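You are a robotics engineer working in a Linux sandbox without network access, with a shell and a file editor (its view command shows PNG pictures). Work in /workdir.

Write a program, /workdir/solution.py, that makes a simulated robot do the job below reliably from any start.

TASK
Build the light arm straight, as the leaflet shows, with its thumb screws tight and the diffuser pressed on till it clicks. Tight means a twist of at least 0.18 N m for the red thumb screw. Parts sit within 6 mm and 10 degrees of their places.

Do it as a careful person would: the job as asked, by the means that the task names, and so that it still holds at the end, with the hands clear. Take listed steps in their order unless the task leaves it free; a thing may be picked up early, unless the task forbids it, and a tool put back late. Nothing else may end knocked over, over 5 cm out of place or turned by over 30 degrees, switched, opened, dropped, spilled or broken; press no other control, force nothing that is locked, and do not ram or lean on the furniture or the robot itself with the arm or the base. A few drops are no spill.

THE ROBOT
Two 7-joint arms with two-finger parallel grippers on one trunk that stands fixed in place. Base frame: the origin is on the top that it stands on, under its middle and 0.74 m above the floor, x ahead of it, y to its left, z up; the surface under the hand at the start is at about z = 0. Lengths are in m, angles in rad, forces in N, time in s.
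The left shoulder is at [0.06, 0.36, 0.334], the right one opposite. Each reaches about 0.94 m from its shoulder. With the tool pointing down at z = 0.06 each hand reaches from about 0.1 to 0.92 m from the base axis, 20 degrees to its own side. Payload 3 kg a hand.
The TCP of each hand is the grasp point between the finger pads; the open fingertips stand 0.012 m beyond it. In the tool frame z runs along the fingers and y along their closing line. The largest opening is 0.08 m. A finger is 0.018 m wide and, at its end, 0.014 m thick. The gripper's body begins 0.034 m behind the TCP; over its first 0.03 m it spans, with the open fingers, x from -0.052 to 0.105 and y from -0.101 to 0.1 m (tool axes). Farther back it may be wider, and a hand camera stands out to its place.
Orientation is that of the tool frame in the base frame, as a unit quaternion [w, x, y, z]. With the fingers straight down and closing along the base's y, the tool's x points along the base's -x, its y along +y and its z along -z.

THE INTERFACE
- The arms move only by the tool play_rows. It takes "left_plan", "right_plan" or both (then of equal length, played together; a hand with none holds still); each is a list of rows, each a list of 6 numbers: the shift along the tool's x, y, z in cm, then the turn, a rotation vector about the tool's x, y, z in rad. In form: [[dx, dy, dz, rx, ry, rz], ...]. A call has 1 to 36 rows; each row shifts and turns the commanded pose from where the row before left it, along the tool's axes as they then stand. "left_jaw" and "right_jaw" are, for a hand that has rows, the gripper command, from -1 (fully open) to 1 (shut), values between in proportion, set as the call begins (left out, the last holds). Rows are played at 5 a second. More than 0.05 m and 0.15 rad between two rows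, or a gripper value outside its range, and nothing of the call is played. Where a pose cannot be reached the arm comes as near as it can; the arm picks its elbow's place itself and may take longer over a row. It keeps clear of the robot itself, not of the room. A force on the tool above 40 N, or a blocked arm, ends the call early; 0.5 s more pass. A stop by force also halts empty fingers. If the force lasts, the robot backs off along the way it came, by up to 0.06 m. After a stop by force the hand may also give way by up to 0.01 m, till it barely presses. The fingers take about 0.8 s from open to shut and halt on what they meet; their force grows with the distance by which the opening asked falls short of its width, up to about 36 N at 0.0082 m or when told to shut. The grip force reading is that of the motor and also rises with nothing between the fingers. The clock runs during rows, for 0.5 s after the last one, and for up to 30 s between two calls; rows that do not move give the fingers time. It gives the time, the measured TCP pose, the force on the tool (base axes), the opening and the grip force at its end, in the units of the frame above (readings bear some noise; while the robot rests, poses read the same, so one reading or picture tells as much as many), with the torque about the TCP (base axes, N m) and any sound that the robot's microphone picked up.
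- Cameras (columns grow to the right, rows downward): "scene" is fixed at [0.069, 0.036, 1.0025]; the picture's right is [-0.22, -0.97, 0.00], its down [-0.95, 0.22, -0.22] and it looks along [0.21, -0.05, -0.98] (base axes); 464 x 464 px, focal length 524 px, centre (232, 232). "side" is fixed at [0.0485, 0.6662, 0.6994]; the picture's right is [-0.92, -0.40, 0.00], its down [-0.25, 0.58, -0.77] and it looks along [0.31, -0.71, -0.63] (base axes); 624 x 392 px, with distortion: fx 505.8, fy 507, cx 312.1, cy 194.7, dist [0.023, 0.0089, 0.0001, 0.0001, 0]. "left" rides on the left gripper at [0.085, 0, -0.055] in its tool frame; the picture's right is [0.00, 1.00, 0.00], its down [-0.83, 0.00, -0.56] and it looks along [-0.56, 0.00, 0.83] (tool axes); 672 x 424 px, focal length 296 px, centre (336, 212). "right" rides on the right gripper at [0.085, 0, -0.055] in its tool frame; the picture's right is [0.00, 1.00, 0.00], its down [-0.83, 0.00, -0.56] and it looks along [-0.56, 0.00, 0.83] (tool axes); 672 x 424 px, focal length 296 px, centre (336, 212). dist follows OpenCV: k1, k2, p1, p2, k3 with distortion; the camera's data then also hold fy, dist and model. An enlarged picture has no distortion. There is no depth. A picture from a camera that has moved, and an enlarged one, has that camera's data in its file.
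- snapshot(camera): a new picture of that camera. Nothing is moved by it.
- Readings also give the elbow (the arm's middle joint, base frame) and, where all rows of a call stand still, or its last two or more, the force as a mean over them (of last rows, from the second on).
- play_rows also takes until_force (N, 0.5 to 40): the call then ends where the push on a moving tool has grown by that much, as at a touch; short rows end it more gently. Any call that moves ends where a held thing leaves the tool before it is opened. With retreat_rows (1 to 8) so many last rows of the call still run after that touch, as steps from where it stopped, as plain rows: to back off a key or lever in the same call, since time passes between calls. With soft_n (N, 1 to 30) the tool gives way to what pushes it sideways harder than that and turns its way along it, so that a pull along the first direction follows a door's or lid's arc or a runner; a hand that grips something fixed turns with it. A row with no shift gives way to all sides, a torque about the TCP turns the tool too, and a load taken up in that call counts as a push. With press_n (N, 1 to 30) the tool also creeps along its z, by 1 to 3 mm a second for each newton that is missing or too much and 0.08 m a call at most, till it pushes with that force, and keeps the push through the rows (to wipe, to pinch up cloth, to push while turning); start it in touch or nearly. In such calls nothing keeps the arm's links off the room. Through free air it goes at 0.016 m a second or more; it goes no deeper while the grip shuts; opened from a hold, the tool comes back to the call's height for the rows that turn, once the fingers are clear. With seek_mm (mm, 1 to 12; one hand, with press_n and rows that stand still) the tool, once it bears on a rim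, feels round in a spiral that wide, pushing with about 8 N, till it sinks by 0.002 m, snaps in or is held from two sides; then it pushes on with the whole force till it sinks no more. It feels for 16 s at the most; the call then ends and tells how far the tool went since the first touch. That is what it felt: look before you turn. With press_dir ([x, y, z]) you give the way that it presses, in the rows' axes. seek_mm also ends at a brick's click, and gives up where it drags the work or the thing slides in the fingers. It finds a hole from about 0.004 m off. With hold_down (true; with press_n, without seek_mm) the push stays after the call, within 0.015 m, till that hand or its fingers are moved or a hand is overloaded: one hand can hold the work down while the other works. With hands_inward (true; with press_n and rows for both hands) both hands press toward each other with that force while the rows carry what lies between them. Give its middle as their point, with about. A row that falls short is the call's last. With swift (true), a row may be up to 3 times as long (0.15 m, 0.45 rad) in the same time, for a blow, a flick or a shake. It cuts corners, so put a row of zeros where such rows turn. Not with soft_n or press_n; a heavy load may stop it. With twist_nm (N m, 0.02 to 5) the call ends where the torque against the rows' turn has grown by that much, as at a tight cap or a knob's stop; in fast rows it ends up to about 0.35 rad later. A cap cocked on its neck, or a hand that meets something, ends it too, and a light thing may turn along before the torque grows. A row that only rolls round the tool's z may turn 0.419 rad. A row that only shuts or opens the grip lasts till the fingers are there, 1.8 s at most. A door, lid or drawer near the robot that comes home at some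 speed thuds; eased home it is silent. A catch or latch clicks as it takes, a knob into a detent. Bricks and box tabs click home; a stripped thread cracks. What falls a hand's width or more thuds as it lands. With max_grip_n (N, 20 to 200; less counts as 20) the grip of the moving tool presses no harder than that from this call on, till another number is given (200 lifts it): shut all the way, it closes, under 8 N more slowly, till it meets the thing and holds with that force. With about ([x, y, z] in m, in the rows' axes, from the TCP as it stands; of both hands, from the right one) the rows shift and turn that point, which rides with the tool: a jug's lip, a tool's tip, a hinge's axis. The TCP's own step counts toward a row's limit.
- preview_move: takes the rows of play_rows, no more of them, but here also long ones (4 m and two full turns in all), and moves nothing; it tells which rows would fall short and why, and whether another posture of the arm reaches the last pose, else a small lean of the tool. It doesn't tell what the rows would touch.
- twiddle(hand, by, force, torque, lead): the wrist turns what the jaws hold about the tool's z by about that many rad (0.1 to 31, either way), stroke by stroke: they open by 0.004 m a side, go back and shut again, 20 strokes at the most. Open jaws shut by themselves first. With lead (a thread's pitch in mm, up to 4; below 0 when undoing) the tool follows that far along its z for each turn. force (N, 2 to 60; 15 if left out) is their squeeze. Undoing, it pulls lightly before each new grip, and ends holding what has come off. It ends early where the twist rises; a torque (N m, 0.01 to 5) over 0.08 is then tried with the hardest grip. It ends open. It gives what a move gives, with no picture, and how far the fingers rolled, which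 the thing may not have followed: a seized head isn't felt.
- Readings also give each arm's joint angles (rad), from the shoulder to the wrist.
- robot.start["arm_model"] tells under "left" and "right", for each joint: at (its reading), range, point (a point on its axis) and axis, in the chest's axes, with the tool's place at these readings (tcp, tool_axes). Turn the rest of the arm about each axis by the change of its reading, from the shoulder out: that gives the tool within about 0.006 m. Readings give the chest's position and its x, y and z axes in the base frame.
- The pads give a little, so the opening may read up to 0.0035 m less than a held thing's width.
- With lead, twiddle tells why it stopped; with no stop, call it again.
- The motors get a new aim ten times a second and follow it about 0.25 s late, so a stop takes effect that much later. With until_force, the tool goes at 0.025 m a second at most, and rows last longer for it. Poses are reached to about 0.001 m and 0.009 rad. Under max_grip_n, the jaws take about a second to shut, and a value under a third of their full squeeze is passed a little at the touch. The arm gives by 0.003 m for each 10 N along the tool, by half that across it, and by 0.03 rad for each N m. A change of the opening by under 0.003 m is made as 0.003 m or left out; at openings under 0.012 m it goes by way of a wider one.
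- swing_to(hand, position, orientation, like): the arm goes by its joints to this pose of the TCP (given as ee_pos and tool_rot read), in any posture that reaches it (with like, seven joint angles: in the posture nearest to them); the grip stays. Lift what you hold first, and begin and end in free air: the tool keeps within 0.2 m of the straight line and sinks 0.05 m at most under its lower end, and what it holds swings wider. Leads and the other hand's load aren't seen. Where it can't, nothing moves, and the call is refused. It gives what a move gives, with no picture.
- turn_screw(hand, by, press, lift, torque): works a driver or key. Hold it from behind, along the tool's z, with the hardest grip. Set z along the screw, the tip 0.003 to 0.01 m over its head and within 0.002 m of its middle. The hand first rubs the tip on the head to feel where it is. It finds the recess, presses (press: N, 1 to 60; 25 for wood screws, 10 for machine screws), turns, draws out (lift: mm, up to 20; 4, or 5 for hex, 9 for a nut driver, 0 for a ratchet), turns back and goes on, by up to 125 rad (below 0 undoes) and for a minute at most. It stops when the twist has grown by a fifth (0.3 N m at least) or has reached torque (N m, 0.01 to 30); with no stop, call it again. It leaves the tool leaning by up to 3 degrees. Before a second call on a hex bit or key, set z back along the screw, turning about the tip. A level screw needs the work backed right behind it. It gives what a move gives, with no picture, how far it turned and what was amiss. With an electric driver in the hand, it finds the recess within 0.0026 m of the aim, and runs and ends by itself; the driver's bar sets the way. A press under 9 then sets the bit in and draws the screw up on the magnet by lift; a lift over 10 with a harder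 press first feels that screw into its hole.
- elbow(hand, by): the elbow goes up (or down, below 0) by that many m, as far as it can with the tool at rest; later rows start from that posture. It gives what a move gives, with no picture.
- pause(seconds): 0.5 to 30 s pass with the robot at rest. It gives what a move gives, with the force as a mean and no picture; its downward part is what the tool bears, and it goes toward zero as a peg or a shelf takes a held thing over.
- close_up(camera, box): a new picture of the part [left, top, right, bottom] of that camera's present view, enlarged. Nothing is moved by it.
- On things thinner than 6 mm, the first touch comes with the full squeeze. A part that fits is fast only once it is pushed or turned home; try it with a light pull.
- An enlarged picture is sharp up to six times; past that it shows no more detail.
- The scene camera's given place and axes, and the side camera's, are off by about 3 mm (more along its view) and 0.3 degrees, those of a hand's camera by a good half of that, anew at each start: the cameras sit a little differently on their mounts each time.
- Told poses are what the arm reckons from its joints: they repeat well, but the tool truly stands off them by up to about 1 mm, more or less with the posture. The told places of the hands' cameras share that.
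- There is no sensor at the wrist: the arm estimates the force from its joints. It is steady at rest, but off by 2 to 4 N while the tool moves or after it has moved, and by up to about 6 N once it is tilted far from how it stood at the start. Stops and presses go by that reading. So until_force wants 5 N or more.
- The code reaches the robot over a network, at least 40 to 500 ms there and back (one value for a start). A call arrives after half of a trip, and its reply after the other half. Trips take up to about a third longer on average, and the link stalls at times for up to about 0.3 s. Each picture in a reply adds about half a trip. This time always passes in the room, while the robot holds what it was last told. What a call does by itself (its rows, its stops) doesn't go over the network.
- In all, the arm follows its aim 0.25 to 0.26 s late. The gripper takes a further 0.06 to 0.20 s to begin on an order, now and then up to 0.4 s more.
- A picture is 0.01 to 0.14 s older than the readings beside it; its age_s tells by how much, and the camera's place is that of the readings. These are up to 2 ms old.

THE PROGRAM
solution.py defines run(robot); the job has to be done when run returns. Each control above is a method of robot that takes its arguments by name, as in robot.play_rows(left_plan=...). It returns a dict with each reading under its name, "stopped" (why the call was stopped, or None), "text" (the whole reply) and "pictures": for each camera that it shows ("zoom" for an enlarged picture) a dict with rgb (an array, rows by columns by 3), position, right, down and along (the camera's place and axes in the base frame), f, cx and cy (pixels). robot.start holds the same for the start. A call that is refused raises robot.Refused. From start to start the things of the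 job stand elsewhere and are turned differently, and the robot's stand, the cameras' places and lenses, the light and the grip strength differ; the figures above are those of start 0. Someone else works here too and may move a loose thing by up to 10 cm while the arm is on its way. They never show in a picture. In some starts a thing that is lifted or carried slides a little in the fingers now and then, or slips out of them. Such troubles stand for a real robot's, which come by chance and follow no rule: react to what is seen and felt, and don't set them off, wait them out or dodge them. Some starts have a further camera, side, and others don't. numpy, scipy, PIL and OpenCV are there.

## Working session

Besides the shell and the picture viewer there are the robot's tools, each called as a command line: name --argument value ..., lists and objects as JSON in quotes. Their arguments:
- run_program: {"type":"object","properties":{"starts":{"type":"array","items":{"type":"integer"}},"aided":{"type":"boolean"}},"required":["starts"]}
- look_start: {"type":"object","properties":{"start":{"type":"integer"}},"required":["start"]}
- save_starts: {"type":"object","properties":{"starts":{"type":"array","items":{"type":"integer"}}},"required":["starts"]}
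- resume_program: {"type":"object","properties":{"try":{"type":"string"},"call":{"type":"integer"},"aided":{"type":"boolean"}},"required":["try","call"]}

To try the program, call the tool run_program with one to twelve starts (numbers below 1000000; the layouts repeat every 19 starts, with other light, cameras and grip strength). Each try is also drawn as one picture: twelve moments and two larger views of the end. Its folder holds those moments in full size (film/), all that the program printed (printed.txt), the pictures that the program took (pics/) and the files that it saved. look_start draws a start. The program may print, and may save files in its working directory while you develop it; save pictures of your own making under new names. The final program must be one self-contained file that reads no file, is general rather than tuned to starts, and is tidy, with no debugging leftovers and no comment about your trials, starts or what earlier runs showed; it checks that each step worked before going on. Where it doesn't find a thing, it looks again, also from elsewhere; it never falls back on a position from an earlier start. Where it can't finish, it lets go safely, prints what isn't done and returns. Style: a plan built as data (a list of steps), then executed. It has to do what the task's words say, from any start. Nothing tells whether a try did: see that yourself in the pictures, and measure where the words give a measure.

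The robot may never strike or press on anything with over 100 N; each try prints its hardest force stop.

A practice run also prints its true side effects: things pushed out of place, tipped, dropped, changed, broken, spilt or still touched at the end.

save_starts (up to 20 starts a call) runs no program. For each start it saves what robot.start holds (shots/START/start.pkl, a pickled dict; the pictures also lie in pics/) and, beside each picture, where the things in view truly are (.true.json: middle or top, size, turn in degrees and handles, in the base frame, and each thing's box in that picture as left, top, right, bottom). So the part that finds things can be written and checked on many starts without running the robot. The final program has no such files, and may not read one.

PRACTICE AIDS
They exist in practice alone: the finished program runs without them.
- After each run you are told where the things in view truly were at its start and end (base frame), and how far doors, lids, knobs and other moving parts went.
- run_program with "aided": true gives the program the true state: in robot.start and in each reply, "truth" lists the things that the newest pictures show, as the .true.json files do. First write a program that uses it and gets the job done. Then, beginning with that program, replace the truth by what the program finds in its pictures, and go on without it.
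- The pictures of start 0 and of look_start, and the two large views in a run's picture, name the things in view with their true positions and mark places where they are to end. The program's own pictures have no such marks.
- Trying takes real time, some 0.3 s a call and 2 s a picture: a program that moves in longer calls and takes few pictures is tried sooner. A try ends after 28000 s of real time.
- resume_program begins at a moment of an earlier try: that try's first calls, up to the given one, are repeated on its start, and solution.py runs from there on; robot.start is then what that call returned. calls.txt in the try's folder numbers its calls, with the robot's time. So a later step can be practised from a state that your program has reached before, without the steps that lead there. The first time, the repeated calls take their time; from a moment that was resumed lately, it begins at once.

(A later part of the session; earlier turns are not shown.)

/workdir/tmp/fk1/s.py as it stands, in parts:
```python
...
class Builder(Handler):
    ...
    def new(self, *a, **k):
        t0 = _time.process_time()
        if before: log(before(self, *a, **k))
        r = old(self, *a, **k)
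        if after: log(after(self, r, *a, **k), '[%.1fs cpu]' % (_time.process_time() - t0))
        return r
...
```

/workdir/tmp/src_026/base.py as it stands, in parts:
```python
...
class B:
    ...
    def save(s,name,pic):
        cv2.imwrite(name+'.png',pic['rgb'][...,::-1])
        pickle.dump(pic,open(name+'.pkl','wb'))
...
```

run_program --starts '[68,69,70,71,72,73,74,75,76,77,78,79]' --aided false

```text
start 68: the program ran to its end; ended at 1209 s after 545 calls; force stops 0; side effects: none; picture: runs/027_start68/film.png
truly, at the start (base frame, m): long blue arm middle [0.194, 0.07, 0.017], turned 10.0 degrees; short gold arm middle [0.274, -0.04, 0.017], turned -76.0 degrees; video lamp middle [0.254, -0.27, 0.01], turned 8.0 degrees; red thumb screw middle [0.395, 0.151, 0.017], turned 83.0 degrees; red thumb screw middle [0.459, 0.01, 0.009], turned -8.0 degrees; red thumb screw middle [0.159, -0.192, 0.009], turned -28.0 degrees; white diffuser middle [0.313, -0.184, 0.016], turned -61.0 degrees; light arm leaflet middle [0.571, 0.043, 0.133], turned -87.0 degrees; hand grip middle [0.315, 0.146, 0.019], turned -90.0 degrees; screw holder middle [0.383, -0.05, 0.019], turned -90.0 degrees; light arm board middle [0.295, 0.03, 0.008], turned -90.0 degrees
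truly, at the end (base frame, m): long blue arm middle [0.316, 0.052, 0.017], turned -90.0 degrees; short gold arm middle [0.316, -0.014, 0.017], turned -90.0 degrees; video lamp middle [0.316, -0.067, 0.018], turned -90.0 degrees; red thumb screw middle [0.315, 0.093, 0.031], turned 92.0 degrees; red thumb screw middle [0.316, 0.012, 0.031], turned -40.0 degrees; red thumb screw middle [0.316, -0.04, 0.031], turned -118.0 degrees; white diffuser middle [0.316, -0.08, 0.03], turned -63.0 degrees; light arm leaflet middle [0.571, 0.043, 0.133], turned -87.0 degrees
Done: find the board and the hand grip
Done: slide the long blue arm into the grip
Done: stand the first thumb screw in its joint
Done: tighten the first thumb screw
Done: slide the short gold arm into the blue one
Done: stand the second thumb screw in its joint
Done: tighten the second thumb screw
Trying to slide the lamp into the gold arm: the left arm finds no way there
Done: slide the lamp into the gold arm
Done: stand the third thumb screw in its joint
Done: tighten the third thumb screw
Done: set the diffuser on the lamp
Done: press the diffuser on till it clicks

start 69: the program ran to its end; ended at 1128 s after 529 calls; force stops 0; side effects: none; picture: runs/027_start69/film.png
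truly, at the start (base frame, m): long blue arm middle [0.401, 0.09, 0.017], turned 129.0 degrees; short gold arm middle [0.267, 0.001, 0.017], turned -22.0 degrees; video lamp middle [0.269, -0.296, 0.017], turned -89.0 degrees; red thumb screw middle [0.456, -0.026, 0.009], turned 10.0 degrees; red thumb screw middle [0.445, -0.066, 0.023], turned -22.0 degrees; red thumb screw middle [0.337, -0.323, 0.023], turned -91.0 degrees; white diffuser middle [0.135, -0.217, 0.008], turned -115.0 degrees; light arm leaflet middle [0.565, -0.063, 0.133], turned -90.0 degrees; hand grip middle [0.315, 0.096, 0.019], turned -90.0 degrees; screw holder middle [0.383, -0.1, 0.019], turned -90.0 degrees; light arm board middle [0.295, -0.02, 0.008], turned -90.0 degrees
truly, at the end (base frame, m): long blue arm middle [0.315, 0.003, 0.017], turned -90.0 degrees; short gold arm middle [0.314, -0.063, 0.017], turned -89.0 degrees; video lamp middle [0.315, -0.116, 0.018], turned -90.0 degrees; red thumb screw middle [0.314, -0.037, 0.031], turned 151.0 degrees; red thumb screw middle [0.315, 0.043, 0.031], turned 80.0 degrees; red thumb screw middle [0.315, -0.089, 0.031], turned 3.0 degrees; white diffuser middle [0.315, -0.129, 0.03], turned 95.0 degrees; light arm leaflet middle [0.565, -0.063, 0.133], turned -90.0 degrees
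Done: find the board and the hand grip
Done: slide the long blue arm into the grip
Done: stand the first thumb screw in its joint
Done: tighten the first thumb screw
Done: slide the short gold arm into the blue one
Trying to stand the second thumb screw in its joint: the red thumb screw slipped out of the left hand
Done: stand the second thumb screw in its joint
Done: tighten the second thumb screw
Done: slide the lamp into the gold arm
Done: stand the third thumb screw in its joint
Done: tighten the third thumb screw
Done: set the diffuser on the lamp
Done: press the diffuser on till it clicks

start 70: the program ran to its end; ended at 1441 s after 624 calls; force stops 0; side effects: none; picture: runs/027_start70/film.png
truly, at the start (base frame, m): long blue arm middle [0.254, 0.131, 0.017], turned -25.0 degrees; short gold arm middle [0.334, -0.032, 0.017], turned 8.0 degrees; video lamp middle [0.287, -0.237, 0.018], turned -173.0 degrees; red thumb screw middle [0.418, 0.075, 0.021], turned -128.0 degrees; red thumb screw middle [0.449, 0.128, 0.017], turned 7.0 degrees; red thumb screw middle [0.517, -0.247, 0.013], turned -64.0 degrees; white diffuser middle [0.383, -0.246, 0.015], turned -167.0 degrees; light arm leaflet middle [0.603, 0.008, 0.133], turned -90.0 degrees; screw holder middle [0.433, -0.05, 0.019], turned -90.0 degrees; hand grip middle [0.365, 0.146, 0.019], turned -90.0 degrees; light arm board middle [0.345, 0.03, 0.008], turned -90.0 degrees
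truly, at the end (base frame, m): long blue arm middle [0.365, 0.052, 0.017], turned -90.0 degrees; short gold arm middle [0.366, -0.014, 0.017], turned -89.0 degrees; video lamp middle [0.366, -0.067, 0.018], turned -90.0 degrees; red thumb screw middle [0.365, 0.092, 0.031], turned -137.0 degrees; red thumb screw middle [0.366, 0.012, 0.031], turned -66.0 degrees; red thumb screw middle [0.366, -0.04, 0.031], turned -159.0 degrees; white diffuser middle [0.366, -0.079, 0.03], turned -47.0 degrees; hand grip middle [0.365, 0.145, 0.019], turned -90.0 degrees
Done: find the board and the hand grip
Done: slide the long blue arm into the grip
Trying to stand the first thumb screw in its joint: the red thumb screw sat badly in the right hand
Done: stand the first thumb screw in its joint
Done: tighten the first thumb screw
Done: slide the short gold arm into the blue one
Done: stand the second thumb screw in its joint
Done: tighten the second thumb screw
Done: slide the lamp into the gold arm
Done: stand the third thumb screw in its joint
Done: tighten the third thumb screw
Done: set the diffuser on the lamp
Done: press the diffuser on till it clicks

start 71: the program ran to its end; ended at 1158 s after 490 calls; force stops 0; side effects: none; picture: runs/027_start71/film.png
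truly, at the start (base frame, m): long blue arm middle [0.235, 0.267, 0.017], turned 27.0 degrees; short gold arm middle [0.277, 0.077, 0.017], turned 29.0 degrees; video lamp middle [0.312, -0.2, 0.018], turned -132.0 degrees; red thumb screw middle [0.421, 0.152, 0.017], turned 112.0 degrees; red thumb screw middle [0.358, -0.023, 0.031], turned -126.0 degrees; red thumb screw middle [0.458, -0.3, 0.009], turned -35.0 degrees; white diffuser middle [0.21, -0.057, 0.013], turned 119.0 degrees; light arm leaflet middle [0.612, 0.085, 0.133], turned -85.0 degrees; screw holder middle [0.433, -0.05, 0.019], turned -90.0 degrees; hand grip middle [0.365, 0.146, 0.019], turned -90.0 degrees; light arm board middle [0.345, 0.03, 0.008], turned -90.0 degrees
truly, at the end (base frame, m): long blue arm middle [0.365, 0.052, 0.017], turned -90.0 degrees; short gold arm middle [0.365, -0.014, 0.017], turned -91.0 degrees; video lamp middle [0.364, -0.067, 0.018], turned -90.0 degrees; red thumb screw middle [0.366, 0.092, 0.031], turned -33.0 degrees; red thumb screw middle [0.365, 0.012, 0.031], turned 173.0 degrees; red thumb screw middle [0.364, -0.039, 0.031], turned 84.0 degrees; white diffuser middle [0.364, -0.079, 0.03], turned -4.0 degrees; light arm leaflet middle [0.612, 0.085, 0.133], turned -85.0 degrees; hand grip middle [0.366, 0.145, 0.019], turned -90.0 degrees
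Done: find the board and the hand grip
Done: slide the long blue arm into the grip
Done: stand the first thumb screw in its joint
Done: tighten the first thumb screw
Done: slide the short gold arm into the blue one
Done: stand the second thumb screw in its joint
Done: tighten the second thumb screw
Done: slide the lamp into the gold arm
Done: stand the third thumb screw in its joint
Done: tighten the third thumb screw
Done: set the diffuser on the lamp
Done: press the diffuser on till it clicks

start 72: the program ran to its end; ended at 1250 s after 543 calls; force stops 0; side effects: none; picture: runs/027_start72/film.png
truly, at the start (base frame, m): long blue arm middle [0.245, -0.031, 0.017], turned -150.0 degrees; short gold arm middle [0.354, 0.034, 0.017], turned 152.0 degrees; video lamp middle [0.357, -0.057, 0.018], turned 0.0 degrees; red thumb screw middle [0.433, 0.044, 0.036], turned -90.0 degrees; red thumb screw middle [0.408, 0.1, 0.021], turned -124.0 degrees; red thumb screw middle [0.419, -0.189, 0.013], turned -5.0 degrees; white diffuser middle [0.262, 0.102, 0.016], turned 27.0 degrees; light arm leaflet middle [0.59, 0.029, 0.133], turned -89.0 degrees; hand grip middle [0.365, 0.196, 0.019], turned -90.0 degrees; screw holder middle [0.433, 0.0, 0.019], turned -90.0 degrees; light arm board middle [0.345, 0.08, 0.008], turned -90.0 degrees
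truly, at the end (base frame, m): long blue arm middle [0.366, 0.103, 0.017], turned -90.0 degrees; short gold arm middle [0.366, 0.037, 0.017], turned -90.0 degrees; video lamp middle [0.366, -0.016, 0.018], turned -90.0 degrees; red thumb screw middle [0.366, 0.144, 0.031], turned 88.0 degrees; red thumb screw middle [0.366, 0.063, 0.031], turned -93.0 degrees; red thumb screw middle [0.366, 0.011, 0.031], turned -149.0 degrees; white diffuser middle [0.366, -0.028, 0.03], turned 115.0 degrees; hand grip middle [0.366, 0.196, 0.019], turned -90.0 degrees
Done: find the board and the hand grip
Done: slide the long blue arm into the grip
Done: stand the first thumb screw in its joint
Done: tighten the first thumb screw
Done: slide the short gold arm into the blue one
Done: stand the second thumb screw in its joint
Done: tighten the second thumb screw
Done: slide the lamp into the gold arm
Done: stand the third thumb screw in its joint
Done: tighten the third thumb screw
Done: set the diffuser on the lamp
Done: press the diffuser on till it clicks

start 73: the program ran to its end; ended at 1360 s after 600 calls; force stops 0; side effects: none; picture: runs/027_start73/film.png
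truly, at the start (base frame, m): long blue arm middle [0.211, 0.147, 0.017], turned -81.0 degrees; short gold arm middle [0.236, 0.035, 0.017], turned 26.0 degrees; video lamp middle [0.235, -0.079, 0.018], turned 47.0 degrees; red thumb screw middle [0.352, 0.137, 0.021], turned 91.0 degrees; red thumb screw middle [0.432, 0.068, 0.013], turned 33.0 degrees; red thumb screw middle [0.141, -0.238, 0.012], turned -58.0 degrees; white diffuser middle [0.136, -0.066, 0.008], turned -50.0 degrees; light arm leaflet middle [0.557, 0.121, 0.133], turned -88.0 degrees; screw holder middle [0.383, 0.0, 0.019], turned -90.0 degrees; hand grip middle [0.315, 0.196, 0.019], turned -90.0 degrees
truly, at the end (base frame, m): long blue arm middle [0.314, 0.101, 0.017], turned -90.0 degrees; short gold arm middle [0.314, 0.035, 0.017], turned -90.0 degrees; video lamp middle [0.314, -0.018, 0.018], turned -89.0 degrees; red thumb screw middle [0.314, 0.061, 0.031], turned 48.0 degrees; red thumb screw middle [0.313, 0.141, 0.031], turned -70.0 degrees; red thumb screw middle [0.314, 0.009, 0.031], turned 16.0 degrees; white diffuser middle [0.314, -0.031, 0.03], turned 99.0 degrees; light arm leaflet middle [0.557, 0.121, 0.133], turned -88.0 degrees; hand grip middle [0.313, 0.194, 0.019], turned -90.0 degrees
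Done: find the board and the hand grip
Done: slide the long blue arm into the grip
Done: stand the first thumb screw in its joint
Done: tighten the first thumb screw
Done: slide the short gold arm into the blue one
Done: stand the second thumb screw in its joint
Done: tighten the second thumb screw
Done: slide the lamp into the gold arm
Done: stand the third thumb screw in its joint
Done: tighten the third thumb screw
Done: set the diffuser on the lamp
Done: press the diffuser on till it clicks

start 74: the program ran to its end; ended at 2039 s after 1147 calls; force stops 0; side effects: none; picture: runs/027_start74/film.png
truly, at the start (base frame, m): long blue arm middle [0.3, 0.259, 0.017], turned 165.0 degrees; short gold arm middle [0.328, 0.013, 0.017], turned -70.0 degrees; video lamp middle [0.158, -0.255, 0.01], turned 87.0 degrees; red thumb screw middle [0.426, 0.035, 0.021], turned -111.0 degrees; red thumb screw middle [0.423, 0.096, 0.021], turned 144.0 degrees; red thumb screw middle [0.195, -0.171, 0.013], turned -161.0 degrees; white diffuser middle [0.285, -0.226, 0.016], turned -87.0 degrees; light arm leaflet middle [0.607, 0.057, 0.133], turned -84.0 degrees; hand grip middle [0.365, 0.146, 0.019], turned -90.0 degrees; screw holder middle [0.433, -0.05, 0.019], turned -90.0 degrees; light arm board middle [0.345, 0.03, 0.008], turned -90.0 degrees
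truly, at the end (base frame, m): long blue arm middle [0.364, 0.053, 0.017], turned -90.0 degrees; short gold arm middle [0.364, -0.013, 0.017], turned -90.0 degrees; video lamp middle [0.364, -0.066, 0.018], turned -90.0 degrees; red thumb screw middle [0.364, 0.013, 0.031], turned 110.0 degrees; red thumb screw middle [0.364, 0.094, 0.031], turned -28.0 degrees; red thumb screw middle [0.027, -0.046, 0.012], turned 142.0 degrees; white diffuser middle [0.285, -0.226, 0.016], turned -87.0 degrees; light arm leaflet middle [0.607, 0.057, 0.133], turned -84.0 degrees; hand grip middle [0.364, 0.146, 0.019], turned -90.0 degrees
Done: find the board and the hand grip
Trying to slide the long blue arm into the grip: the right hand did not get hold of the short gold arm
Done: slide the long blue arm into the grip
Done: stand the first thumb screw in its joint
Done: tighten the first thumb screw
Done: slide the short gold arm into the blue one
Done: stand the second thumb screw in its joint
Done: tighten the second thumb screw
Done: slide the lamp into the gold arm
Trying to stand the third thumb screw in its joint: the red thumb screw does not go into the joint
Trying to slide the lamp into the gold arm: the red thumb screw slipped out of the right hand
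Done: slide the lamp into the gold arm
Trying to stand the third thumb screw in its joint: no red thumb screw is to be found
Trying to stand the third thumb screw in its joint: no red thumb screw is to be found
Trying to stand the third thumb screw in its joint: no red thumb screw is to be found
Trying to stand the third thumb screw in its joint: no red thumb screw is to be found
Trying to stand the third thumb screw in its joint: no red thumb screw is to be found
Trying to stand the third thumb screw in its joint: no red thumb screw is to be found
Trying to stand the third thumb screw in its joint: no red thumb screw is to be found
Trying to stand the third thumb screw in its joint: no red thumb screw is to be found
Trying to stand the third thumb screw in its joint: no red thumb screw is to be found
Trying to stand the third thumb screw in its joint: no red thumb screw is to be found
Trying to stand the third thumb screw in its joint: no red thumb screw is to be found
Not done: stand the third thumb screw in its joint
Not done: tighten the third thumb screw
Not done: set the diffuser on the lamp
Not done: press the diffuser on till it clicks

start 75: the program ran to its end; ended at 1351 s after 653 calls; force stops 0; side effects: none; picture: runs/027_start75/film.png
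truly, at the start (base frame, m): long blue arm middle [0.189, 0.22, 0.017], turned 34.0 degrees; short gold arm middle [0.288, 0.047, 0.017], turned 100.0 degrees; video lamp middle [0.17, 0.125, 0.018], turned -36.0 degrees; red thumb screw middle [0.406, 0.192, 0.013], turned 81.0 degrees; red thumb screw middle [0.433, 0.146, 0.012], turned -15.0 degrees; red thumb screw middle [0.345, -0.248, 0.013], turned 47.0 degrees; white diffuser middle [0.162, -0.157, 0.013], turned -109.0 degrees; light arm leaflet middle [0.557, 0.077, 0.133], turned -90.0 degrees; screw holder middle [0.383, 0.0, 0.019], turned -90.0 degrees; light arm board middle [0.295, 0.08, 0.008], turned -90.0 degrees; hand grip middle [0.315, 0.196, 0.019], turned -90.0 degrees
truly, at the end (base frame, m): long blue arm middle [0.315, 0.102, 0.017], turned -90.0 degrees; short gold arm middle [0.315, 0.037, 0.017], turned -90.0 degrees; video lamp middle [0.314, -0.017, 0.018], turned -91.0 degrees; red thumb screw middle [0.315, 0.143, 0.031], turned 18.0 degrees; red thumb screw middle [0.315, 0.063, 0.031], turned 111.0 degrees; red thumb screw middle [0.315, 0.011, 0.031], turned -12.0 degrees; white diffuser middle [0.314, -0.029, 0.03], turned -164.0 degrees; light arm leaflet middle [0.557, 0.077, 0.133], turned -90.0 degrees; hand grip middle [0.315, 0.195, 0.019], turned -90.0 degrees
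Done: find the board and the hand grip
Trying to slide the long blue arm into the grip: the left hand did not get hold of the long blue arm
Done: slide the long blue arm into the grip
Done: stand the first thumb screw in its joint
Done: tighten the first thumb screw
Done: slide the short gold arm into the blue one
Done: stand the second thumb screw in its joint
Done: tighten the second thumb screw
Done: slide the lamp into the gold arm
Done: stand the third thumb screw in its joint
Done: tighten the third thumb screw
Done: set the diffuser on the lamp
Done: press the diffuser on till it clicks

start 76: the program ran to its end; ended at 1331 s after 512 calls; force stops 0; side effects: none; picture: runs/027_start76/film.png
truly, at the start (base frame, m): long blue arm middle [0.274, 0.22, 0.017], turned -30.0 degrees; short gold arm middle [0.283, -0.009, 0.017], turned 68.0 degrees; video lamp middle [0.238, 0.126, 0.018], turned 36.0 degrees; red thumb screw middle [0.42, 0.087, 0.021], turned 48.0 degrees; red thumb screw middle [0.509, -0.037, 0.013], turned -15.0 degrees; red thumb screw middle [0.263, -0.123, 0.021], turned -157.0 degrees; white diffuser middle [0.301, -0.199, 0.016], turned -71.0 degrees; light arm leaflet middle [0.628, 0.018, 0.133], turned -90.0 degrees; hand grip middle [0.365, 0.146, 0.019], turned -90.0 degrees; screw holder middle [0.433, -0.05, 0.019], turned -90.0 degrees; light arm board middle [0.345, 0.03, 0.008], turned -90.0 degrees
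truly, at the end (base frame, m): long blue arm middle [0.364, 0.051, 0.017], turned -90.0 degrees; short gold arm middle [0.364, -0.014, 0.017], turned -90.0 degrees; video lamp middle [0.364, -0.067, 0.018], turned -89.0 degrees; red thumb screw middle [0.364, 0.092, 0.031], turned -90.0 degrees; red thumb screw middle [0.364, -0.04, 0.031], turned 107.0 degrees; red thumb screw middle [0.364, 0.011, 0.031], turned -40.0 degrees; white diffuser middle [0.365, -0.08, 0.03], turned 84.0 degrees; hand grip middle [0.364, 0.144, 0.019], turned -90.0 degrees
Done: find the board and the hand grip
Trying to slide the long blue arm into the grip: the right hand did not get hold of the long blue arm
Done: slide the long blue arm into the grip
Done: stand the first thumb screw in its joint
Done: tighten the first thumb screw
Done: slide the short gold arm into the blue one
Done: stand the second thumb screw in its joint
Done: tighten the second thumb screw
Done: slide the lamp into the gold arm
Done: stand the third thumb screw in its joint
Done: tighten the third thumb screw
Done: set the diffuser on the lamp
Done: press the diffuser on till it clicks

start 77: the program ran to its end; ended at 1155 s after 524 calls; force stops 0; side effects: none; picture: runs/027_start77/film.png
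truly, at the start (base frame, m): long blue arm middle [0.265, 0.077, 0.017], turned 138.0 degrees; short gold arm middle [0.283, -0.073, 0.017], turned 160.0 degrees; video lamp middle [0.459, -0.192, 0.018], turned 106.0 degrees; red thumb screw middle [0.455, 0.036, 0.013], turned 83.0 degrees; red thumb screw middle [0.39, -0.049, 0.02], turned -22.0 degrees; red thumb screw middle [0.446, -0.3, 0.009], turned -4.0 degrees; white diffuser middle [0.345, -0.136, 0.016], turned 102.0 degrees; light arm leaflet middle [0.616, 0.059, 0.133], turned -86.0 degrees; hand grip middle [0.365, 0.146, 0.019], turned -90.0 degrees; screw holder middle [0.433, -0.05, 0.019], turned -90.0 degrees; light arm board middle [0.345, 0.03, 0.008], turned -90.0 degrees
truly, at the end (base frame, m): long blue arm middle [0.364, 0.053, 0.017], turned -90.0 degrees; short gold arm middle [0.364, -0.012, 0.017], turned -90.0 degrees; video lamp middle [0.364, -0.065, 0.018], turned -89.0 degrees; red thumb screw middle [0.364, 0.013, 0.031], turned -84.0 degrees; red thumb screw middle [0.365, 0.093, 0.031], turned 62.0 degrees; red thumb screw middle [0.363, -0.038, 0.031], turned -93.0 degrees; white diffuser middle [0.364, -0.078, 0.03], turned -33.0 degrees; light arm leaflet middle [0.616, 0.059, 0.133], turned -86.0 degrees; hand grip middle [0.365, 0.146, 0.019], turned -90.0 degrees
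Done: find the board and the hand grip
Done: slide the long blue arm into the grip
Done: stand the first thumb screw in its joint
Done: tighten the first thumb screw
Done: slide the short gold arm into the blue one
Done: stand the second thumb screw in its joint
Done: tighten the second thumb screw
Done: slide the lamp into the gold arm
Done: stand the third thumb screw in its joint
Done: tighten the third thumb screw
Done: set the diffuser on the lamp
Done: press the diffuser on till it clicks

start 78: the program ran to its end; ended at 1367 s after 606 calls; force stops 0; side effects: none; picture: runs/027_start78/film.png
truly, at the start (base frame, m): long blue arm middle [0.232, 0.262, 0.017], turned -108.0 degrees; short gold arm middle [0.38, -0.012, 0.017], turned -98.0 degrees; video lamp middle [0.261, -0.218, 0.018], turned -13.0 degrees; red thumb screw middle [0.418, 0.086, 0.021], turned -146.0 degrees; red thumb screw middle [0.414, 0.153, 0.021], turned 46.0 degrees; red thumb screw middle [0.469, -0.237, 0.013], turned -21.0 degrees; white diffuser middle [0.344, -0.239, 0.016], turned -165.0 degrees; light arm leaflet middle [0.578, 0.018, 0.133], turned -90.0 degrees; hand grip middle [0.365, 0.146, 0.019], turned -90.0 degrees; screw holder middle [0.433, -0.05, 0.019], turned -90.0 degrees; light arm board middle [0.345, 0.03, 0.008], turned -90.0 degrees
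truly, at the end (base frame, m): long blue arm middle [0.366, 0.052, 0.017], turned -90.0 degrees; short gold arm middle [0.365, -0.014, 0.017], turned -90.0 degrees; video lamp middle [0.365, -0.067, 0.018], turned -89.0 degrees; red thumb screw middle [0.366, 0.092, 0.031], turned 124.0 degrees; red thumb screw middle [0.365, -0.04, 0.031], turned -23.0 degrees; red thumb screw middle [0.366, 0.012, 0.031], turned -65.0 degrees; white diffuser middle [0.365, -0.079, 0.03], turned 21.0 degrees; hand grip middle [0.366, 0.144, 0.019], turned -90.0 degrees
Done: find the board and the hand grip
Trying to slide the long blue arm into the grip: the short gold arm slipped out of the left hand
Done: slide the long blue arm into the grip
Trying to stand the first thumb screw in its joint: the red thumb screw slipped out of the right hand
Done: stand the first thumb screw in its joint
Done: tighten the first thumb screw
Done: slide the short gold arm into the blue one
Done: stand the second thumb screw in its joint
Done: tighten the second thumb screw
Done: slide the lamp into the gold arm
Done: stand the third thumb screw in its joint
Done: tighten the third thumb screw
Done: set the diffuser on the lamp
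Done: press the diffuser on till it clicks

start 79: the program ran to its end; ended at 1141 s after 483 calls; force stops 0; side effects: none; picture: runs/027_start79/film.png
truly, at the start (base frame, m): long blue arm middle [0.274, 0.31, 0.017], turned -143.0 degrees; short gold arm middle [0.333, -0.006, 0.017], turned 177.0 degrees; video lamp middle [0.224, -0.115, 0.018], turned 26.0 degrees; red thumb screw middle [0.38, 0.05, 0.021], turned -174.0 degrees; red thumb screw middle [0.449, 0.119, 0.017], turned -8.0 degrees; red thumb screw middle [0.335, -0.139, 0.017], turned 97.0 degrees; white diffuser middle [0.228, 0.082, 0.016], turned -127.0 degrees; light arm leaflet middle [0.613, 0.111, 0.133], turned -88.0 degrees; screw holder middle [0.433, 0.0, 0.019], turned -90.0 degrees; light arm board middle [0.345, 0.08, 0.008], turned -90.0 degrees; hand grip middle [0.365, 0.196, 0.019], turned -90.0 degrees
truly, at the end (base frame, m): long blue arm middle [0.365, 0.102, 0.017], turned -90.0 degrees; short gold arm middle [0.365, 0.036, 0.017], turned -90.0 degrees; video lamp middle [0.364, -0.018, 0.018], turned -90.0 degrees; red thumb screw middle [0.365, 0.01, 0.031], turned -73.0 degrees; red thumb screw middle [0.365, 0.142, 0.031], turned 63.0 degrees; red thumb screw middle [0.365, 0.062, 0.031], turned -101.0 degrees; white diffuser middle [0.364, -0.03, 0.03], turned -98.0 degrees; light arm leaflet middle [0.613, 0.111, 0.133], turned -88.0 degrees; hand grip middle [0.365, 0.195, 0.019], turned -90.0 degrees
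Done: find the board and the hand grip
Done: slide the long blue arm into the grip
Done: stand the first thumb screw in its joint
Done: tighten the first thumb screw
Done: slide the short gold arm into the blue one
Done: stand the second thumb screw in its joint
Done: tighten the second thumb screw
Done: slide the lamp into the gold arm
Done: stand the third thumb screw in its joint
Done: tighten the third thumb screw
Done: set the diffuser on the lamp
Done: press the diffuser on till it clicks
```

```bash
cd /workdir && ls runs/027_start74 runs/027_start74/film && ls runs/027_start74/pics | wc -l && cat runs/027_start74/printed.txt | head -40 && cut -c1-170 runs/027_start74/calls.txt | sed -n 380,560p
```

```text
runs/027_start74:
calls.txt
film
film.png
pics
printed.txt
solution.py

runs/027_start74/film:
00_0s.png
01_48s.png
02_90s.png
03_150s.png
04_209s.png
05_471s.png
06_645s.png
07_1017s.png
08_1190s.png
09_1466s.png
10_1715s.png
11_2039s.png
546
Done: find the board and the hand grip
Trying to slide the long blue arm into the grip: the right hand did not get hold of the short gold arm
Done: slide the long blue arm into the grip
Done: stand the first thumb screw in its joint
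Done: tighten the first thumb screw
Done: slide the short gold arm into the blue one
Done: stand the second thumb screw in its joint
Done: tighten the second thumb screw
Done: slide the lamp into the gold arm
Trying to stand the third thumb screw in its joint: the red thumb screw does not go into the joint
Trying to slide the lamp into the gold arm: the red thumb screw slipped out of the right hand
Done: slide the lamp into the gold arm
Trying to stand the third thumb screw in its joint: no red thumb screw is to be found
Trying to stand the third thumb screw in its joint: no red thumb screw is to be found
Trying to stand the third thumb screw in its joint: no red thumb screw is to be found
Trying to stand the third thumb screw in its joint: no red thumb screw is to be found
Trying to stand the third thumb screw in its joint: no red thumb screw is to be found
Trying to stand the third thumb screw in its joint: no red thumb screw is to be found
Trying to stand the third thumb screw in its joint: no red thumb screw is to be found
Trying to stand the third thumb screw in its joint: no red thumb screw is to be found
Trying to stand the third thumb screw in its joint: no red thumb screw is to be found
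Trying to stand the third thumb screw in its joint: no red thumb screw is to be found
Trying to stand the third thumb screw in its joint: no red thumb screw is to be found
Not done: stand the third thumb screw in its joint
Not done: tighten the third thumb screw
Not done: set the diffuser on the lamp
Not done: press the diffuser on till it clicks
380 846.7 s swing_to
381 847.9 s swing_to
382 850.7 s swing_to
383 853.5 s swing_to
384 854.9 s swing_to
385 857.5 s swing_to
386 858.9 s swing_to
387 860.2 s swing_to
388 861.5 s swing_to
389 862.7 s swing_to
390 863.9 s swing_to
391 865.0 s swing_to
392 867.0 s swing_to
393 868.6 s swing_to
394 869.9 s swing_to
395 871.0 s swing_to
396 872.5 s swing_to
397 873.6 s pause
398 873.8 s close_up
399 878.9 s swing_to
400 880.4 s swing_to
401 880.6 s preview_move
402 881.9 s play_rows
403 883.1 s pause
404 883.3 s close_up
405 884.5 s play_rows
406 889.0 s play_rows
407 890.8 s play_rows
408 893.0 s play_rows
409 894.2 s pause
410 894.4 s close_up
411 900.2 s swing_to
412 900.4 s preview_move
413 901.5 s pause
414 901.7 s close_up
415 902.8 s play_rows
416 908.4 s play_rows
417 909.6 s play_rows
418 911.9 s play_rows
419 916.8 s swing_to
420 916.9 s preview_move
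421 918.1 s play_rows
422 919.2 s pause
423 919.4 s close_up
424 920.9 s pause
425 921.1 s close_up
426 922.1 s play_rows
427 926.2 s play_rows
428 927.3 s play_rows
429 928.4 s play_rows
430 929.5 s play_rows
431 930.6 s play_rows
432 932.1 s play_rows
433 933.3 s pause
434 933.5 s close_up
435 935.0 s pause
436 935.2 s close_up
437 936.4 s play_rows
438 937.5 s play_rows
439 938.6 s play_rows
440 939.7 s play_rows
441 940.7 s play_rows
442 943.0 s play_rows
443 944.1 s play_rows
444 945.2 s play_rows
445 946.2 s play_rows
446 947.4 s pause
447 947.6 s close_up
448 949.1 s play_rows
449 951.4 s play_rows
450 952.5 s pause
451 952.7 s close_up
452 954.3 s pause
453 954.5 s close_up
454 956.8 s swing_to
455 957.9 s pause
456 958.1 s close_up
457 959.7 s pause
458 959.9 s close_up
459 962.2 s swing_to
460 965.5 s swing_to
461 966.7 s pause
462 966.9 s close_up
463 976.1 s swing_to
464 976.2 s preview_move
465 977.6 s play_rows
466 978.8 s pause
467 979.0 s close_up
468 980.0 s play_rows
469 984.7 s play_rows
470 985.8 s play_rows
471 988.3 s play_rows
472 989.4 s pause
473 989.6 s close_up
474 992.4 s swing_to
475 993.5 s pause
476 993.7 s close_up
477 994.8 s play_rows
478 996.9 s swing_to
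479 998.6 s swing_to
480 998.8 s preview_move
481 999.9 s pause
482 1000.1 s close_up
483 1002.5 s play_rows
484 1003.6 s pause
485 1003.9 s close_up
486 1005.5 s play_rows
487 1006.5 s play_rows
488 1007.7 s play_rows
489 1009.3 s play_rows
490 1011.5 s swing_to
491 1012.6 s pause
492 1012.8 s close_up
493 1017.5 s swing_to
494 1017.7 s preview_move
495 1018.8 s pause
496 1019.0 s close_up
497 1020.4 s pause
498 1020.6 s close_up
499 1022.5 s play_rows
500 1023.7 s pause
501 1023.9 s close_up
502 1025.2 s play_rows
503 1026.3 s pause
504 1026.5 s close_up
505 1027.7 s play_rows
506 1028.8 s play_rows
507 1029.9 s play_rows
508 1031.0 s play_rows
509 1032.6 s play_rows
510 1033.5 s play_rows
511 1034.7 s pause
512 1034.8 s close_up
513 1035.8 s play_rows
514 1036.9 s play_rows
515 1038.0 s play_rows
516 1039.1 s pause
517 1039.3 s close_up
518 1040.5 s play_rows
519 1041.6 s play_rows
520 1042.8 s pause
521 1042.9 s close_up
522 1044.4 s play_rows
523 1045.5 s play_rows
524 1046.5 s play_rows
525 1047.6 s play_rows
526 1049.1 s play_rows
527 1050.0 s play_rows
528 1051.1 s pause
529 1051.3 s close_up
530 1052.3 s play_rows
531 1053.5 s pause
532 1053.6 s close_up
533 1054.9 s play_rows
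534 1056.0 s play_rows
535 1057.2 s pause
536 1057.3 s close_up
537 1058.9 s play_rows
538 1060.0 s play_rows
539 1061.1 s play_rows
540 1062.6 s play_rows
541 1063.6 s play_rows
542 1064.8 s play_rows
543 1066.8 s swing_to
544 1068.1 s pause
545 1068.2 s close_up
546 1069.8 s pause
547 1070.0 s close_up
548 1072.4 s swing_to
549 1073.6 s play_rows
550 1075.2 s swing_to
551 1076.3 s pause
552 1076.5 s close_up
553 1078.1 s pause
554 1078.3 s close_up
555 1080.4 s swing_to
556 1081.5 s pause
557 1081.8 s close_up
558 1084.4 s swing_to
559 1086.1 s swing_to
560 1087.3 s pause
```

View /workdir/runs/027_start74/film.png

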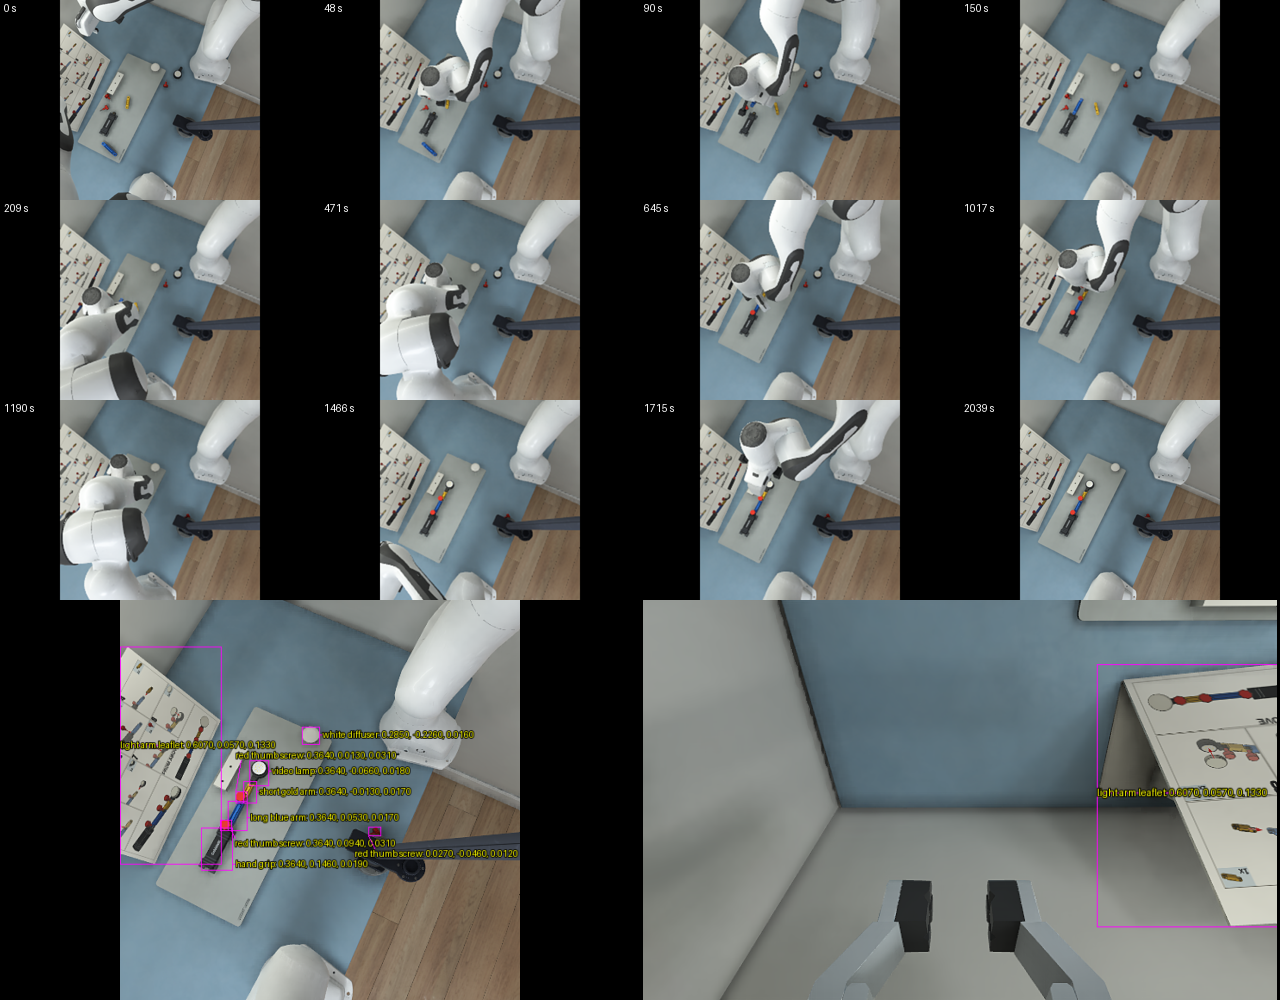

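```bash
cd /workdir && ls runs/027_start74/pics | grep png | sed -n 100,200p | tr '\n' ' '; cut -c1-170 runs/027_start74/calls.txt | sed -n 560,640p | tr '\n' ';'; cat src/debug.py
```

```text
212_zoom.png 214_zoom.png 217_zoom.png 219_zoom.png 222_zoom.png 228_zoom.png 234_zoom.png 238_zoom.png 249_zoom.png 251_zoom.png 256_zoom.png 258_zoom.png 266_zoom.png 270_zoom.png 272_zoom.png 275_zoom.png 277_zoom.png 282_zoom.png 287_zoom.png 293_zoom.png 297_zoom.png 306_zoom.png 311_zoom.png 318_zoom.png 321_zoom.png 326_zoom.png 329_zoom.png 338_zoom.png 344_zoom.png 346_zoom.png 349_zoom.png 352_zoom.png 356_zoom.png 362_zoom.png 367_zoom.png 374_zoom.png 377_zoom.png 380_zoom.png 393_zoom.png 395_zoom.png 405_zoom.png 407_zoom.png 411_zoom.png 413_zoom.png 467_zoom.png 473_zoom.png 479_zoom.png 483_zoom.png 493_zoom.png 495_zoom.png 504_zoom.png 506_zoom.png 517_zoom.png 521_zoom.png 523_zoom.png 526_zoom.png 528_zoom.png 533_zoom.png 538_zoom.png 544_zoom.png 547_zoom.png 553_zoom.png 556_zoom.png 563_zoom.png 568_zoom.png 570_zoom.png 573_zoom.png 576_zoom.png 584_zoom.png 589_zoom.png 593_zoom.png 601_zoom.png 604_zoom.png 608_zoom.png 617_zoom.png 619_zoom.png 625_zoom.png 627_zoom.png 630_zoom.png 634_zoom.png 638_zoom.png 642_zoom.png 646_zoom.png 650_zoom.png 654_zoom.png 659_zoom.png 663_zoom.png 667_zoom.png 672_zoom.png 677_zoom.png 679_zoom.png 686_zoom.png 688_zoom.png 701_zoom.png 707_zoom.png 711_zoom.png 713_zoom.png 716_zoom.png 718_zoom.png 721_zoom.png 725_zoom.png 560 1087.3 s pause;561 1087.5 s close_up;562 1090.1 s swing_to;563 1093.0 s swing_to;564 1094.2 s pause;565 1094.3 s close_up;566 1097.3 s swing_to;567 1100.1 s swing_to;568 1101.3 s pause;569 1101.5 s close_up;570 1104.1 s swing_to;571 1106.8 s swing_to;572 1107.9 s pause;573 1108.1 s close_up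;574 1110.9 s swing_to;575 1112.8 s swing_to;576 1113.9 s pause;577 1114.1 s close_up;578 1116.3 s swing_to;579 1120.2 s swing_to;580 1121.4 s pause;581 1121.6 s close_up;582 1125.7 s swing_to;583 1129.7 s swing_to;584 1130.9 s pause;585 1131.1 s close_up;586 1135.2 s swing_to;587 1138.4 s swing_to;588 1139.6 s pause;589 1139.8 s close_up;590 1143.1 s swing_to;591 1146.2 s swing_to;592 1147.4 s pause;593 1147.6 s close_up;594 1151.1 s swing_to;595 1152.8 s swing_to;596 1156.0 s swing_to;597 1157.1 s pause;598 1157.3 s close_up;599 1161.2 s swing_to;600 1161.3 s preview_move;601 1162.6 s play_rows;602 1163.8 s pause;603 1164.1 s close_up;604 1165.5 s pause;605 1165.9 s close_up;606 1166.9 s play_rows;607 1171.0 s play_rows;608 1172.1 s play_rows;609 1173.2 s play_rows;610 1174.8 s play_rows;611 1176.0 s pause;612 1176.2 s close_up;613 1177.7 s pause;614 1177.9 s close_up;615 1178.9 s play_rows;616 1180.2 s play_rows;617 1181.2 s play_rows;618 1182.3 s play_rows;619 1183.4 s play_rows;620 1184.4 s play_rows;621 1185.5 s play_rows;622 1186.5 s play_rows;623 1187.6 s play_rows;624 1188.7 s play_rows;625 1189.8 s pause;626 1190.0 s close_up;627 1191.3 s play_rows;628 1192.3 s play_rows;629 1193.4 s play_rows;630 1194.5 s play_rows;631 1195.6 s pause;632 1195.8 s close_up;633 1197.2 s play_rows;634 1199.5 s play_rows;635 1200.7 s pause;636 1200.9 s close_up;637 1202.4 s pause;638 1202.5 s close_up;639 1204.8 s swing_to;640 1205.9 s pause;

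# ================================================================ development add-on (not part of the final program)
import pickle as _pk, time as _time, sys as _sys
np.set_printoptions(precision=4, suppress=True, linewidth=170)
_LOG = open("log.txt", "w")
_N = dict(view=0, call=0)
def log(*a):
    print(*a, file=_LOG, flush=True)
def desc(T):
    return '%s yaw %.2f up %s' % (np.round(T[:3, 3] * 1000, 2), np.degrees(yaw_of(T)), np.round(T[2, :3], 3))
_call = Arms.call
def _logged_call(self, control, **k):
    t0 = _time.time()
    try:
        r = _call(self, control, **k)
    except self.robot.Refused as e:
        log('   REFUSED', control, {a: np.round(b, 3) if a in ('position', 'like') else b for a, b in k.items() if 'plan' not in a}, str(e)[:200]); raise
    h = k.get('hand') or ('left' if 'left_plan' in k else 'right')
    opt = {a: (len(b) if 'plan' in a else b) for a, b in k.items() if a not in ('position', 'orientation', 'like', 'hand')}
    log('  %6.1f %s %s %s -> %s F%s w %.4f gf %.0f' % (r['time_s'], control, h, opt, np.round(np.array(r[h + '_ee_pos']) * 1000, 1), r[h + '_contact_force'], r[h + '_gripper_width'], r[h + '_gripper_force']),
        ('q%s' % np.round(r[h + '_joint angles'], 2)) if control == 'swing_to' else '', '(%.1fs)' % (_time.time() - t0))
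    known = ('hardest press', 'stops so far', 'time_s', 'left_', 'right_', 'chest', 'left joints', 'right joints')
    for l in r['text'].split('\n'):
        if l and not l.startswith(known): log('         >>', l[:260])
    if r['stopped']: log('         stopped:', r['stopped'])
    return r
Arms.call = _logged_call
_view = Eyes.view
def _logged_view(self, camera, points=None, border=0.0):
    v = _view(self, camera, points, border)
    _N['view'] += 1; v.number = _N['view']
    w = self.world
    pic = dict(v.picture); pic['rgb'] = cv2.imencode('.png', pic['rgb'])[1]
    _pk.dump(dict(picture=pic, camera=v.camera, grey=v.grey, name=camera, error=self.error[camera],
                  reading={k: x for k, x in self.arms.reading.items() if k not in ('pictures', 'arm_model')},
                  board=w.board and w.board.T, leaflet=w.leaflet and w.leaflet.T,
                  built=[(t.kind.name, t.T) for t in w.built], knobs=[[p.corners for p in t.kind.layers.get("red", ())] if t.kind is not SCREW else [] for t in w.built], loose=[(t.kind.name, t.T) for t in w.loose]), open('v%03d.pkl' % v.number, 'wb'))
    log('  view %d %s f %.0f' % (v.number, camera, v.f))
    return v
Eyes.view = _logged_view
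def _wrap(cls, name, before=None, after=None):
    old = getattr(cls, name)
    def new(self, *a, **k):
        t0 = _time.process_time()
        if before: log(before(self, *a, **k))
        r = old(self, *a, **k)
        if after: log(after(self, r, *a, **k), '[%.1fs cpu]' % (_time.process_time() - t0))
        return r
    setattr(cls, name, new)
def _vd(v):
    if not v: return 'None'
    return '%s tool %s z %s y %s lean %.0f open %.0f cost %.2f | grasp %s z %s w %.1f' % (v.hand, np.round(v.tool[:3, 3] * 1000, 1), np.round(v.tool[:3, 2], 2), np.round(v.tool[:3, 1], 2), np.degrees(lean_of(v.tool)), v.opening * 1000, v.cost, np.round(v.grasp.tool[:3, 3] * 1000, 1), np.round(v.grasp.tool[:3, 2], 2), v.grasp.width * 1000)
_last = {}
_bf = best_fit
def best_fit(view, kind, guesses, *terms, **k):
    r = _bf(view, kind, guesses, *terms, **k); first = _last.get('view') != getattr(view, 'number', 0)
    if first or r[1] > _last['share']: _last.update(share=r[1], guess=guesses[0] if first else _last['guess'], n=len(guesses), T=r[0], terms=terms[1:], view=getattr(view, 'number', 0))
    return r
def _fd(t):
    d = _last['T'] @ inv(_last['guess']); m = apply(_last['guess'], t.kind.middle)
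    _pk.dump(dict(kind=t.kind.name, **_last), open('f%03d.pkl' % _N['view'], 'wb'))
    return '%s share %.2f (%d) %s moved %s %.1fdeg' % (t.kind.name, _last['share'], _last['n'], desc(t.T), np.round((apply(d, m) - m) * 1000, 2), np.degrees(gap(d, np.eye(4))[1]))
def _hd(s, h): return 'hold %s axis %s' % (np.round(s.arms.hold[h][:3, 3] * 1000, 2), np.round(s.arms.hold[h][:3, 2], 3))
_id = World.identify
def _ident(self, view, maps, kind, *a):
    r = _id(self, view, maps, kind, *a); log('     identify', kind.name, '%.2f' % r[0], desc(r[1]) if r[1] is not None else None)
    if r[1] is not None: _pk.dump(dict(kind=kind.name, T=r[1], share=r[0]), open('f%03d.pkl' % _N['view'], 'wb'))
    return r
World.identify = _ident
_wrap(Eyes, 'refit', after=lambda s, r, h, t, *a, **k: 'REFIT %s %s' % (r, _fd(t)))
_wrap(Eyes, 'see_held', after=lambda s, r, h: 'HELD %s %s %s' % (r, _fd(s.arms.held[h]), _hd(s, h)))
_wrap(Eyes, 'see_offered', after=lambda s, r, h, t: 'OFFERED %s %s' % (r, _fd(t)))
_wrap(Eyes, 'calibrate', after=lambda s, r, h: 'CALIBRATED %s %s %s' % (h, np.round(s.error[h][:3, 3] * 1000, 2), np.round(rotvec(s.error[h][:3, :3]) * 1000, 1)))
_wrap(Eyes, 'measure_grip', after=lambda s, r, c: 'GRIP %s leaflet %s scene error %s' % (desc(s.world.built[0].T), desc(s.world.leaflet.T), desc(s.error['scene'])))
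_wrap(Eyes, 'survey', before=lambda s: 'SURVEY', after=lambda s, r: 'SURVEYED ' + '; '.join('%s %s%s' % (t.kind.name.split()[1], np.round(t.middle * 1000), '*' * t.inspected) for t in s.world.loose))
_wrap(Eyes, 'inspect', before=lambda s, t: 'INSPECT %s %s' % (t.kind.name, desc(t.T)), after=lambda s, r, t: 'INSPECTED')
_wrap(Planner, 'picking', after=lambda s, r, t, g: 'PICKING %s %s: %s' % (t.kind.name, 'goal' if g else 'aside', _vd(r)))
_wrap(Planner, 'setting_aside', after=lambda s, r, *a: 'ASIDE %s' % _vd(r))
_wrap(Planner, 'meeting', after=lambda s, r, g, a, b: 'MEETING %s %d spread %.0f %s' % (g, len(r), np.degrees(np.arccos(np.clip(a.tool[:3, 2] @ b.tool[:3, 2], -1, 1))), r and np.round(r[0][:3, 2], 2)))
_wrap(Handler, 'fetch', after=lambda s, r, t, g: 'FETCHED %s' % _vd(r))
_wrap(Builder, 'misfit', after=lambda s, r, b, p: '     misfit %.2f mm %.2f deg' % (r[0] * 1000, np.degrees(r[1])))
_print = print
def print(*a, **k):
    _print(*a, **k)
    if 'file' not in k: log('=====', *a)
_wrap(Planner, 'dragging', after=lambda s, r, t: 'DRAGGING %s %s %s' % (t.kind.name, r and _vd(r[0]), r and np.round(r[1] * 1000)))
```

```bash
cd /workdir && python3 - <<'EOF'
from PIL import Image, ImageDraw
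ns=[568,570,573,576,584,589,593,601,604,608,617,619,625,627,630,634,638,642,646,650]
W,H=448,283
im=Image.new('RGB',(W*4,H*5))
for i,n in enumerate(ns):
    p=Image.open(f'runs/027_start74/pics/{n}_zoom.png').convert('RGB'); p.thumbnail((W,H))
    ImageDraw.Draw(p).text((4,4),str(n),fill=(255,255,0))
    im.paste(p,((i%4)*W,(i//4)*H))
im.save('tmp/m74.png')
EOF
cut -c1-170 runs/027_start74/calls.txt | sed -n 330,400p | tr '\n' ';'
```

```text
330 622.6 s play_rows;331 624.1 s play_rows;332 625.0 s play_rows;333 626.2 s pause;334 626.4 s close_up;335 627.4 s play_rows;336 628.5 s pause;337 628.7 s close_up;338 630.0 s play_rows;339 631.2 s pause;340 631.4 s close_up;341 632.8 s play_rows;342 633.9 s play_rows;343 635.0 s play_rows;344 636.1 s play_rows;345 638.0 s play_rows;346 639.1 s play_rows;347 640.8 s play_rows;348 642.6 s swing_to;349 642.8 s preview_move;350 643.7 s play_rows;351 644.9 s pause;352 645.0 s close_up;353 646.3 s pause;354 646.5 s close_up;355 649.6 s play_rows;356 650.7 s play_rows;357 716.5 s twiddle;358 779.9 s twiddle;359 815.4 s twiddle;360 817.3 s play_rows;361 818.6 s pause;362 818.8 s close_up;363 820.0 s pause;364 820.2 s close_up;365 822.4 s swing_to;366 823.6 s pause;367 823.8 s close_up;368 826.0 s pause;369 826.2 s close_up;370 829.3 s swing_to;371 831.5 s swing_to;372 832.9 s swing_to;373 834.1 s swing_to;374 836.2 s swing_to;375 838.1 s swing_to;376 839.3 s swing_to;377 840.4 s swing_to;378 843.2 s swing_to;379 845.5 s swing_to;380 846.7 s swing_to;381 847.9 s swing_to;382 850.7 s swing_to;383 853.5 s swing_to;384 854.9 s swing_to;385 857.5 s swing_to;386 858.9 s swing_to;387 860.2 s swing_to;388 861.5 s swing_to;389 862.7 s swing_to;390 863.9 s swing_to;391 865.0 s swing_to;392 867.0 s swing_to;393 868.6 s swing_to;394 869.9 s swing_to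;395 871.0 s swing_to;396 872.5 s swing_to;397 873.6 s pause;398 873.8 s close_up;399 878.9 s swing_to;400 880.4 s swing_to;
```

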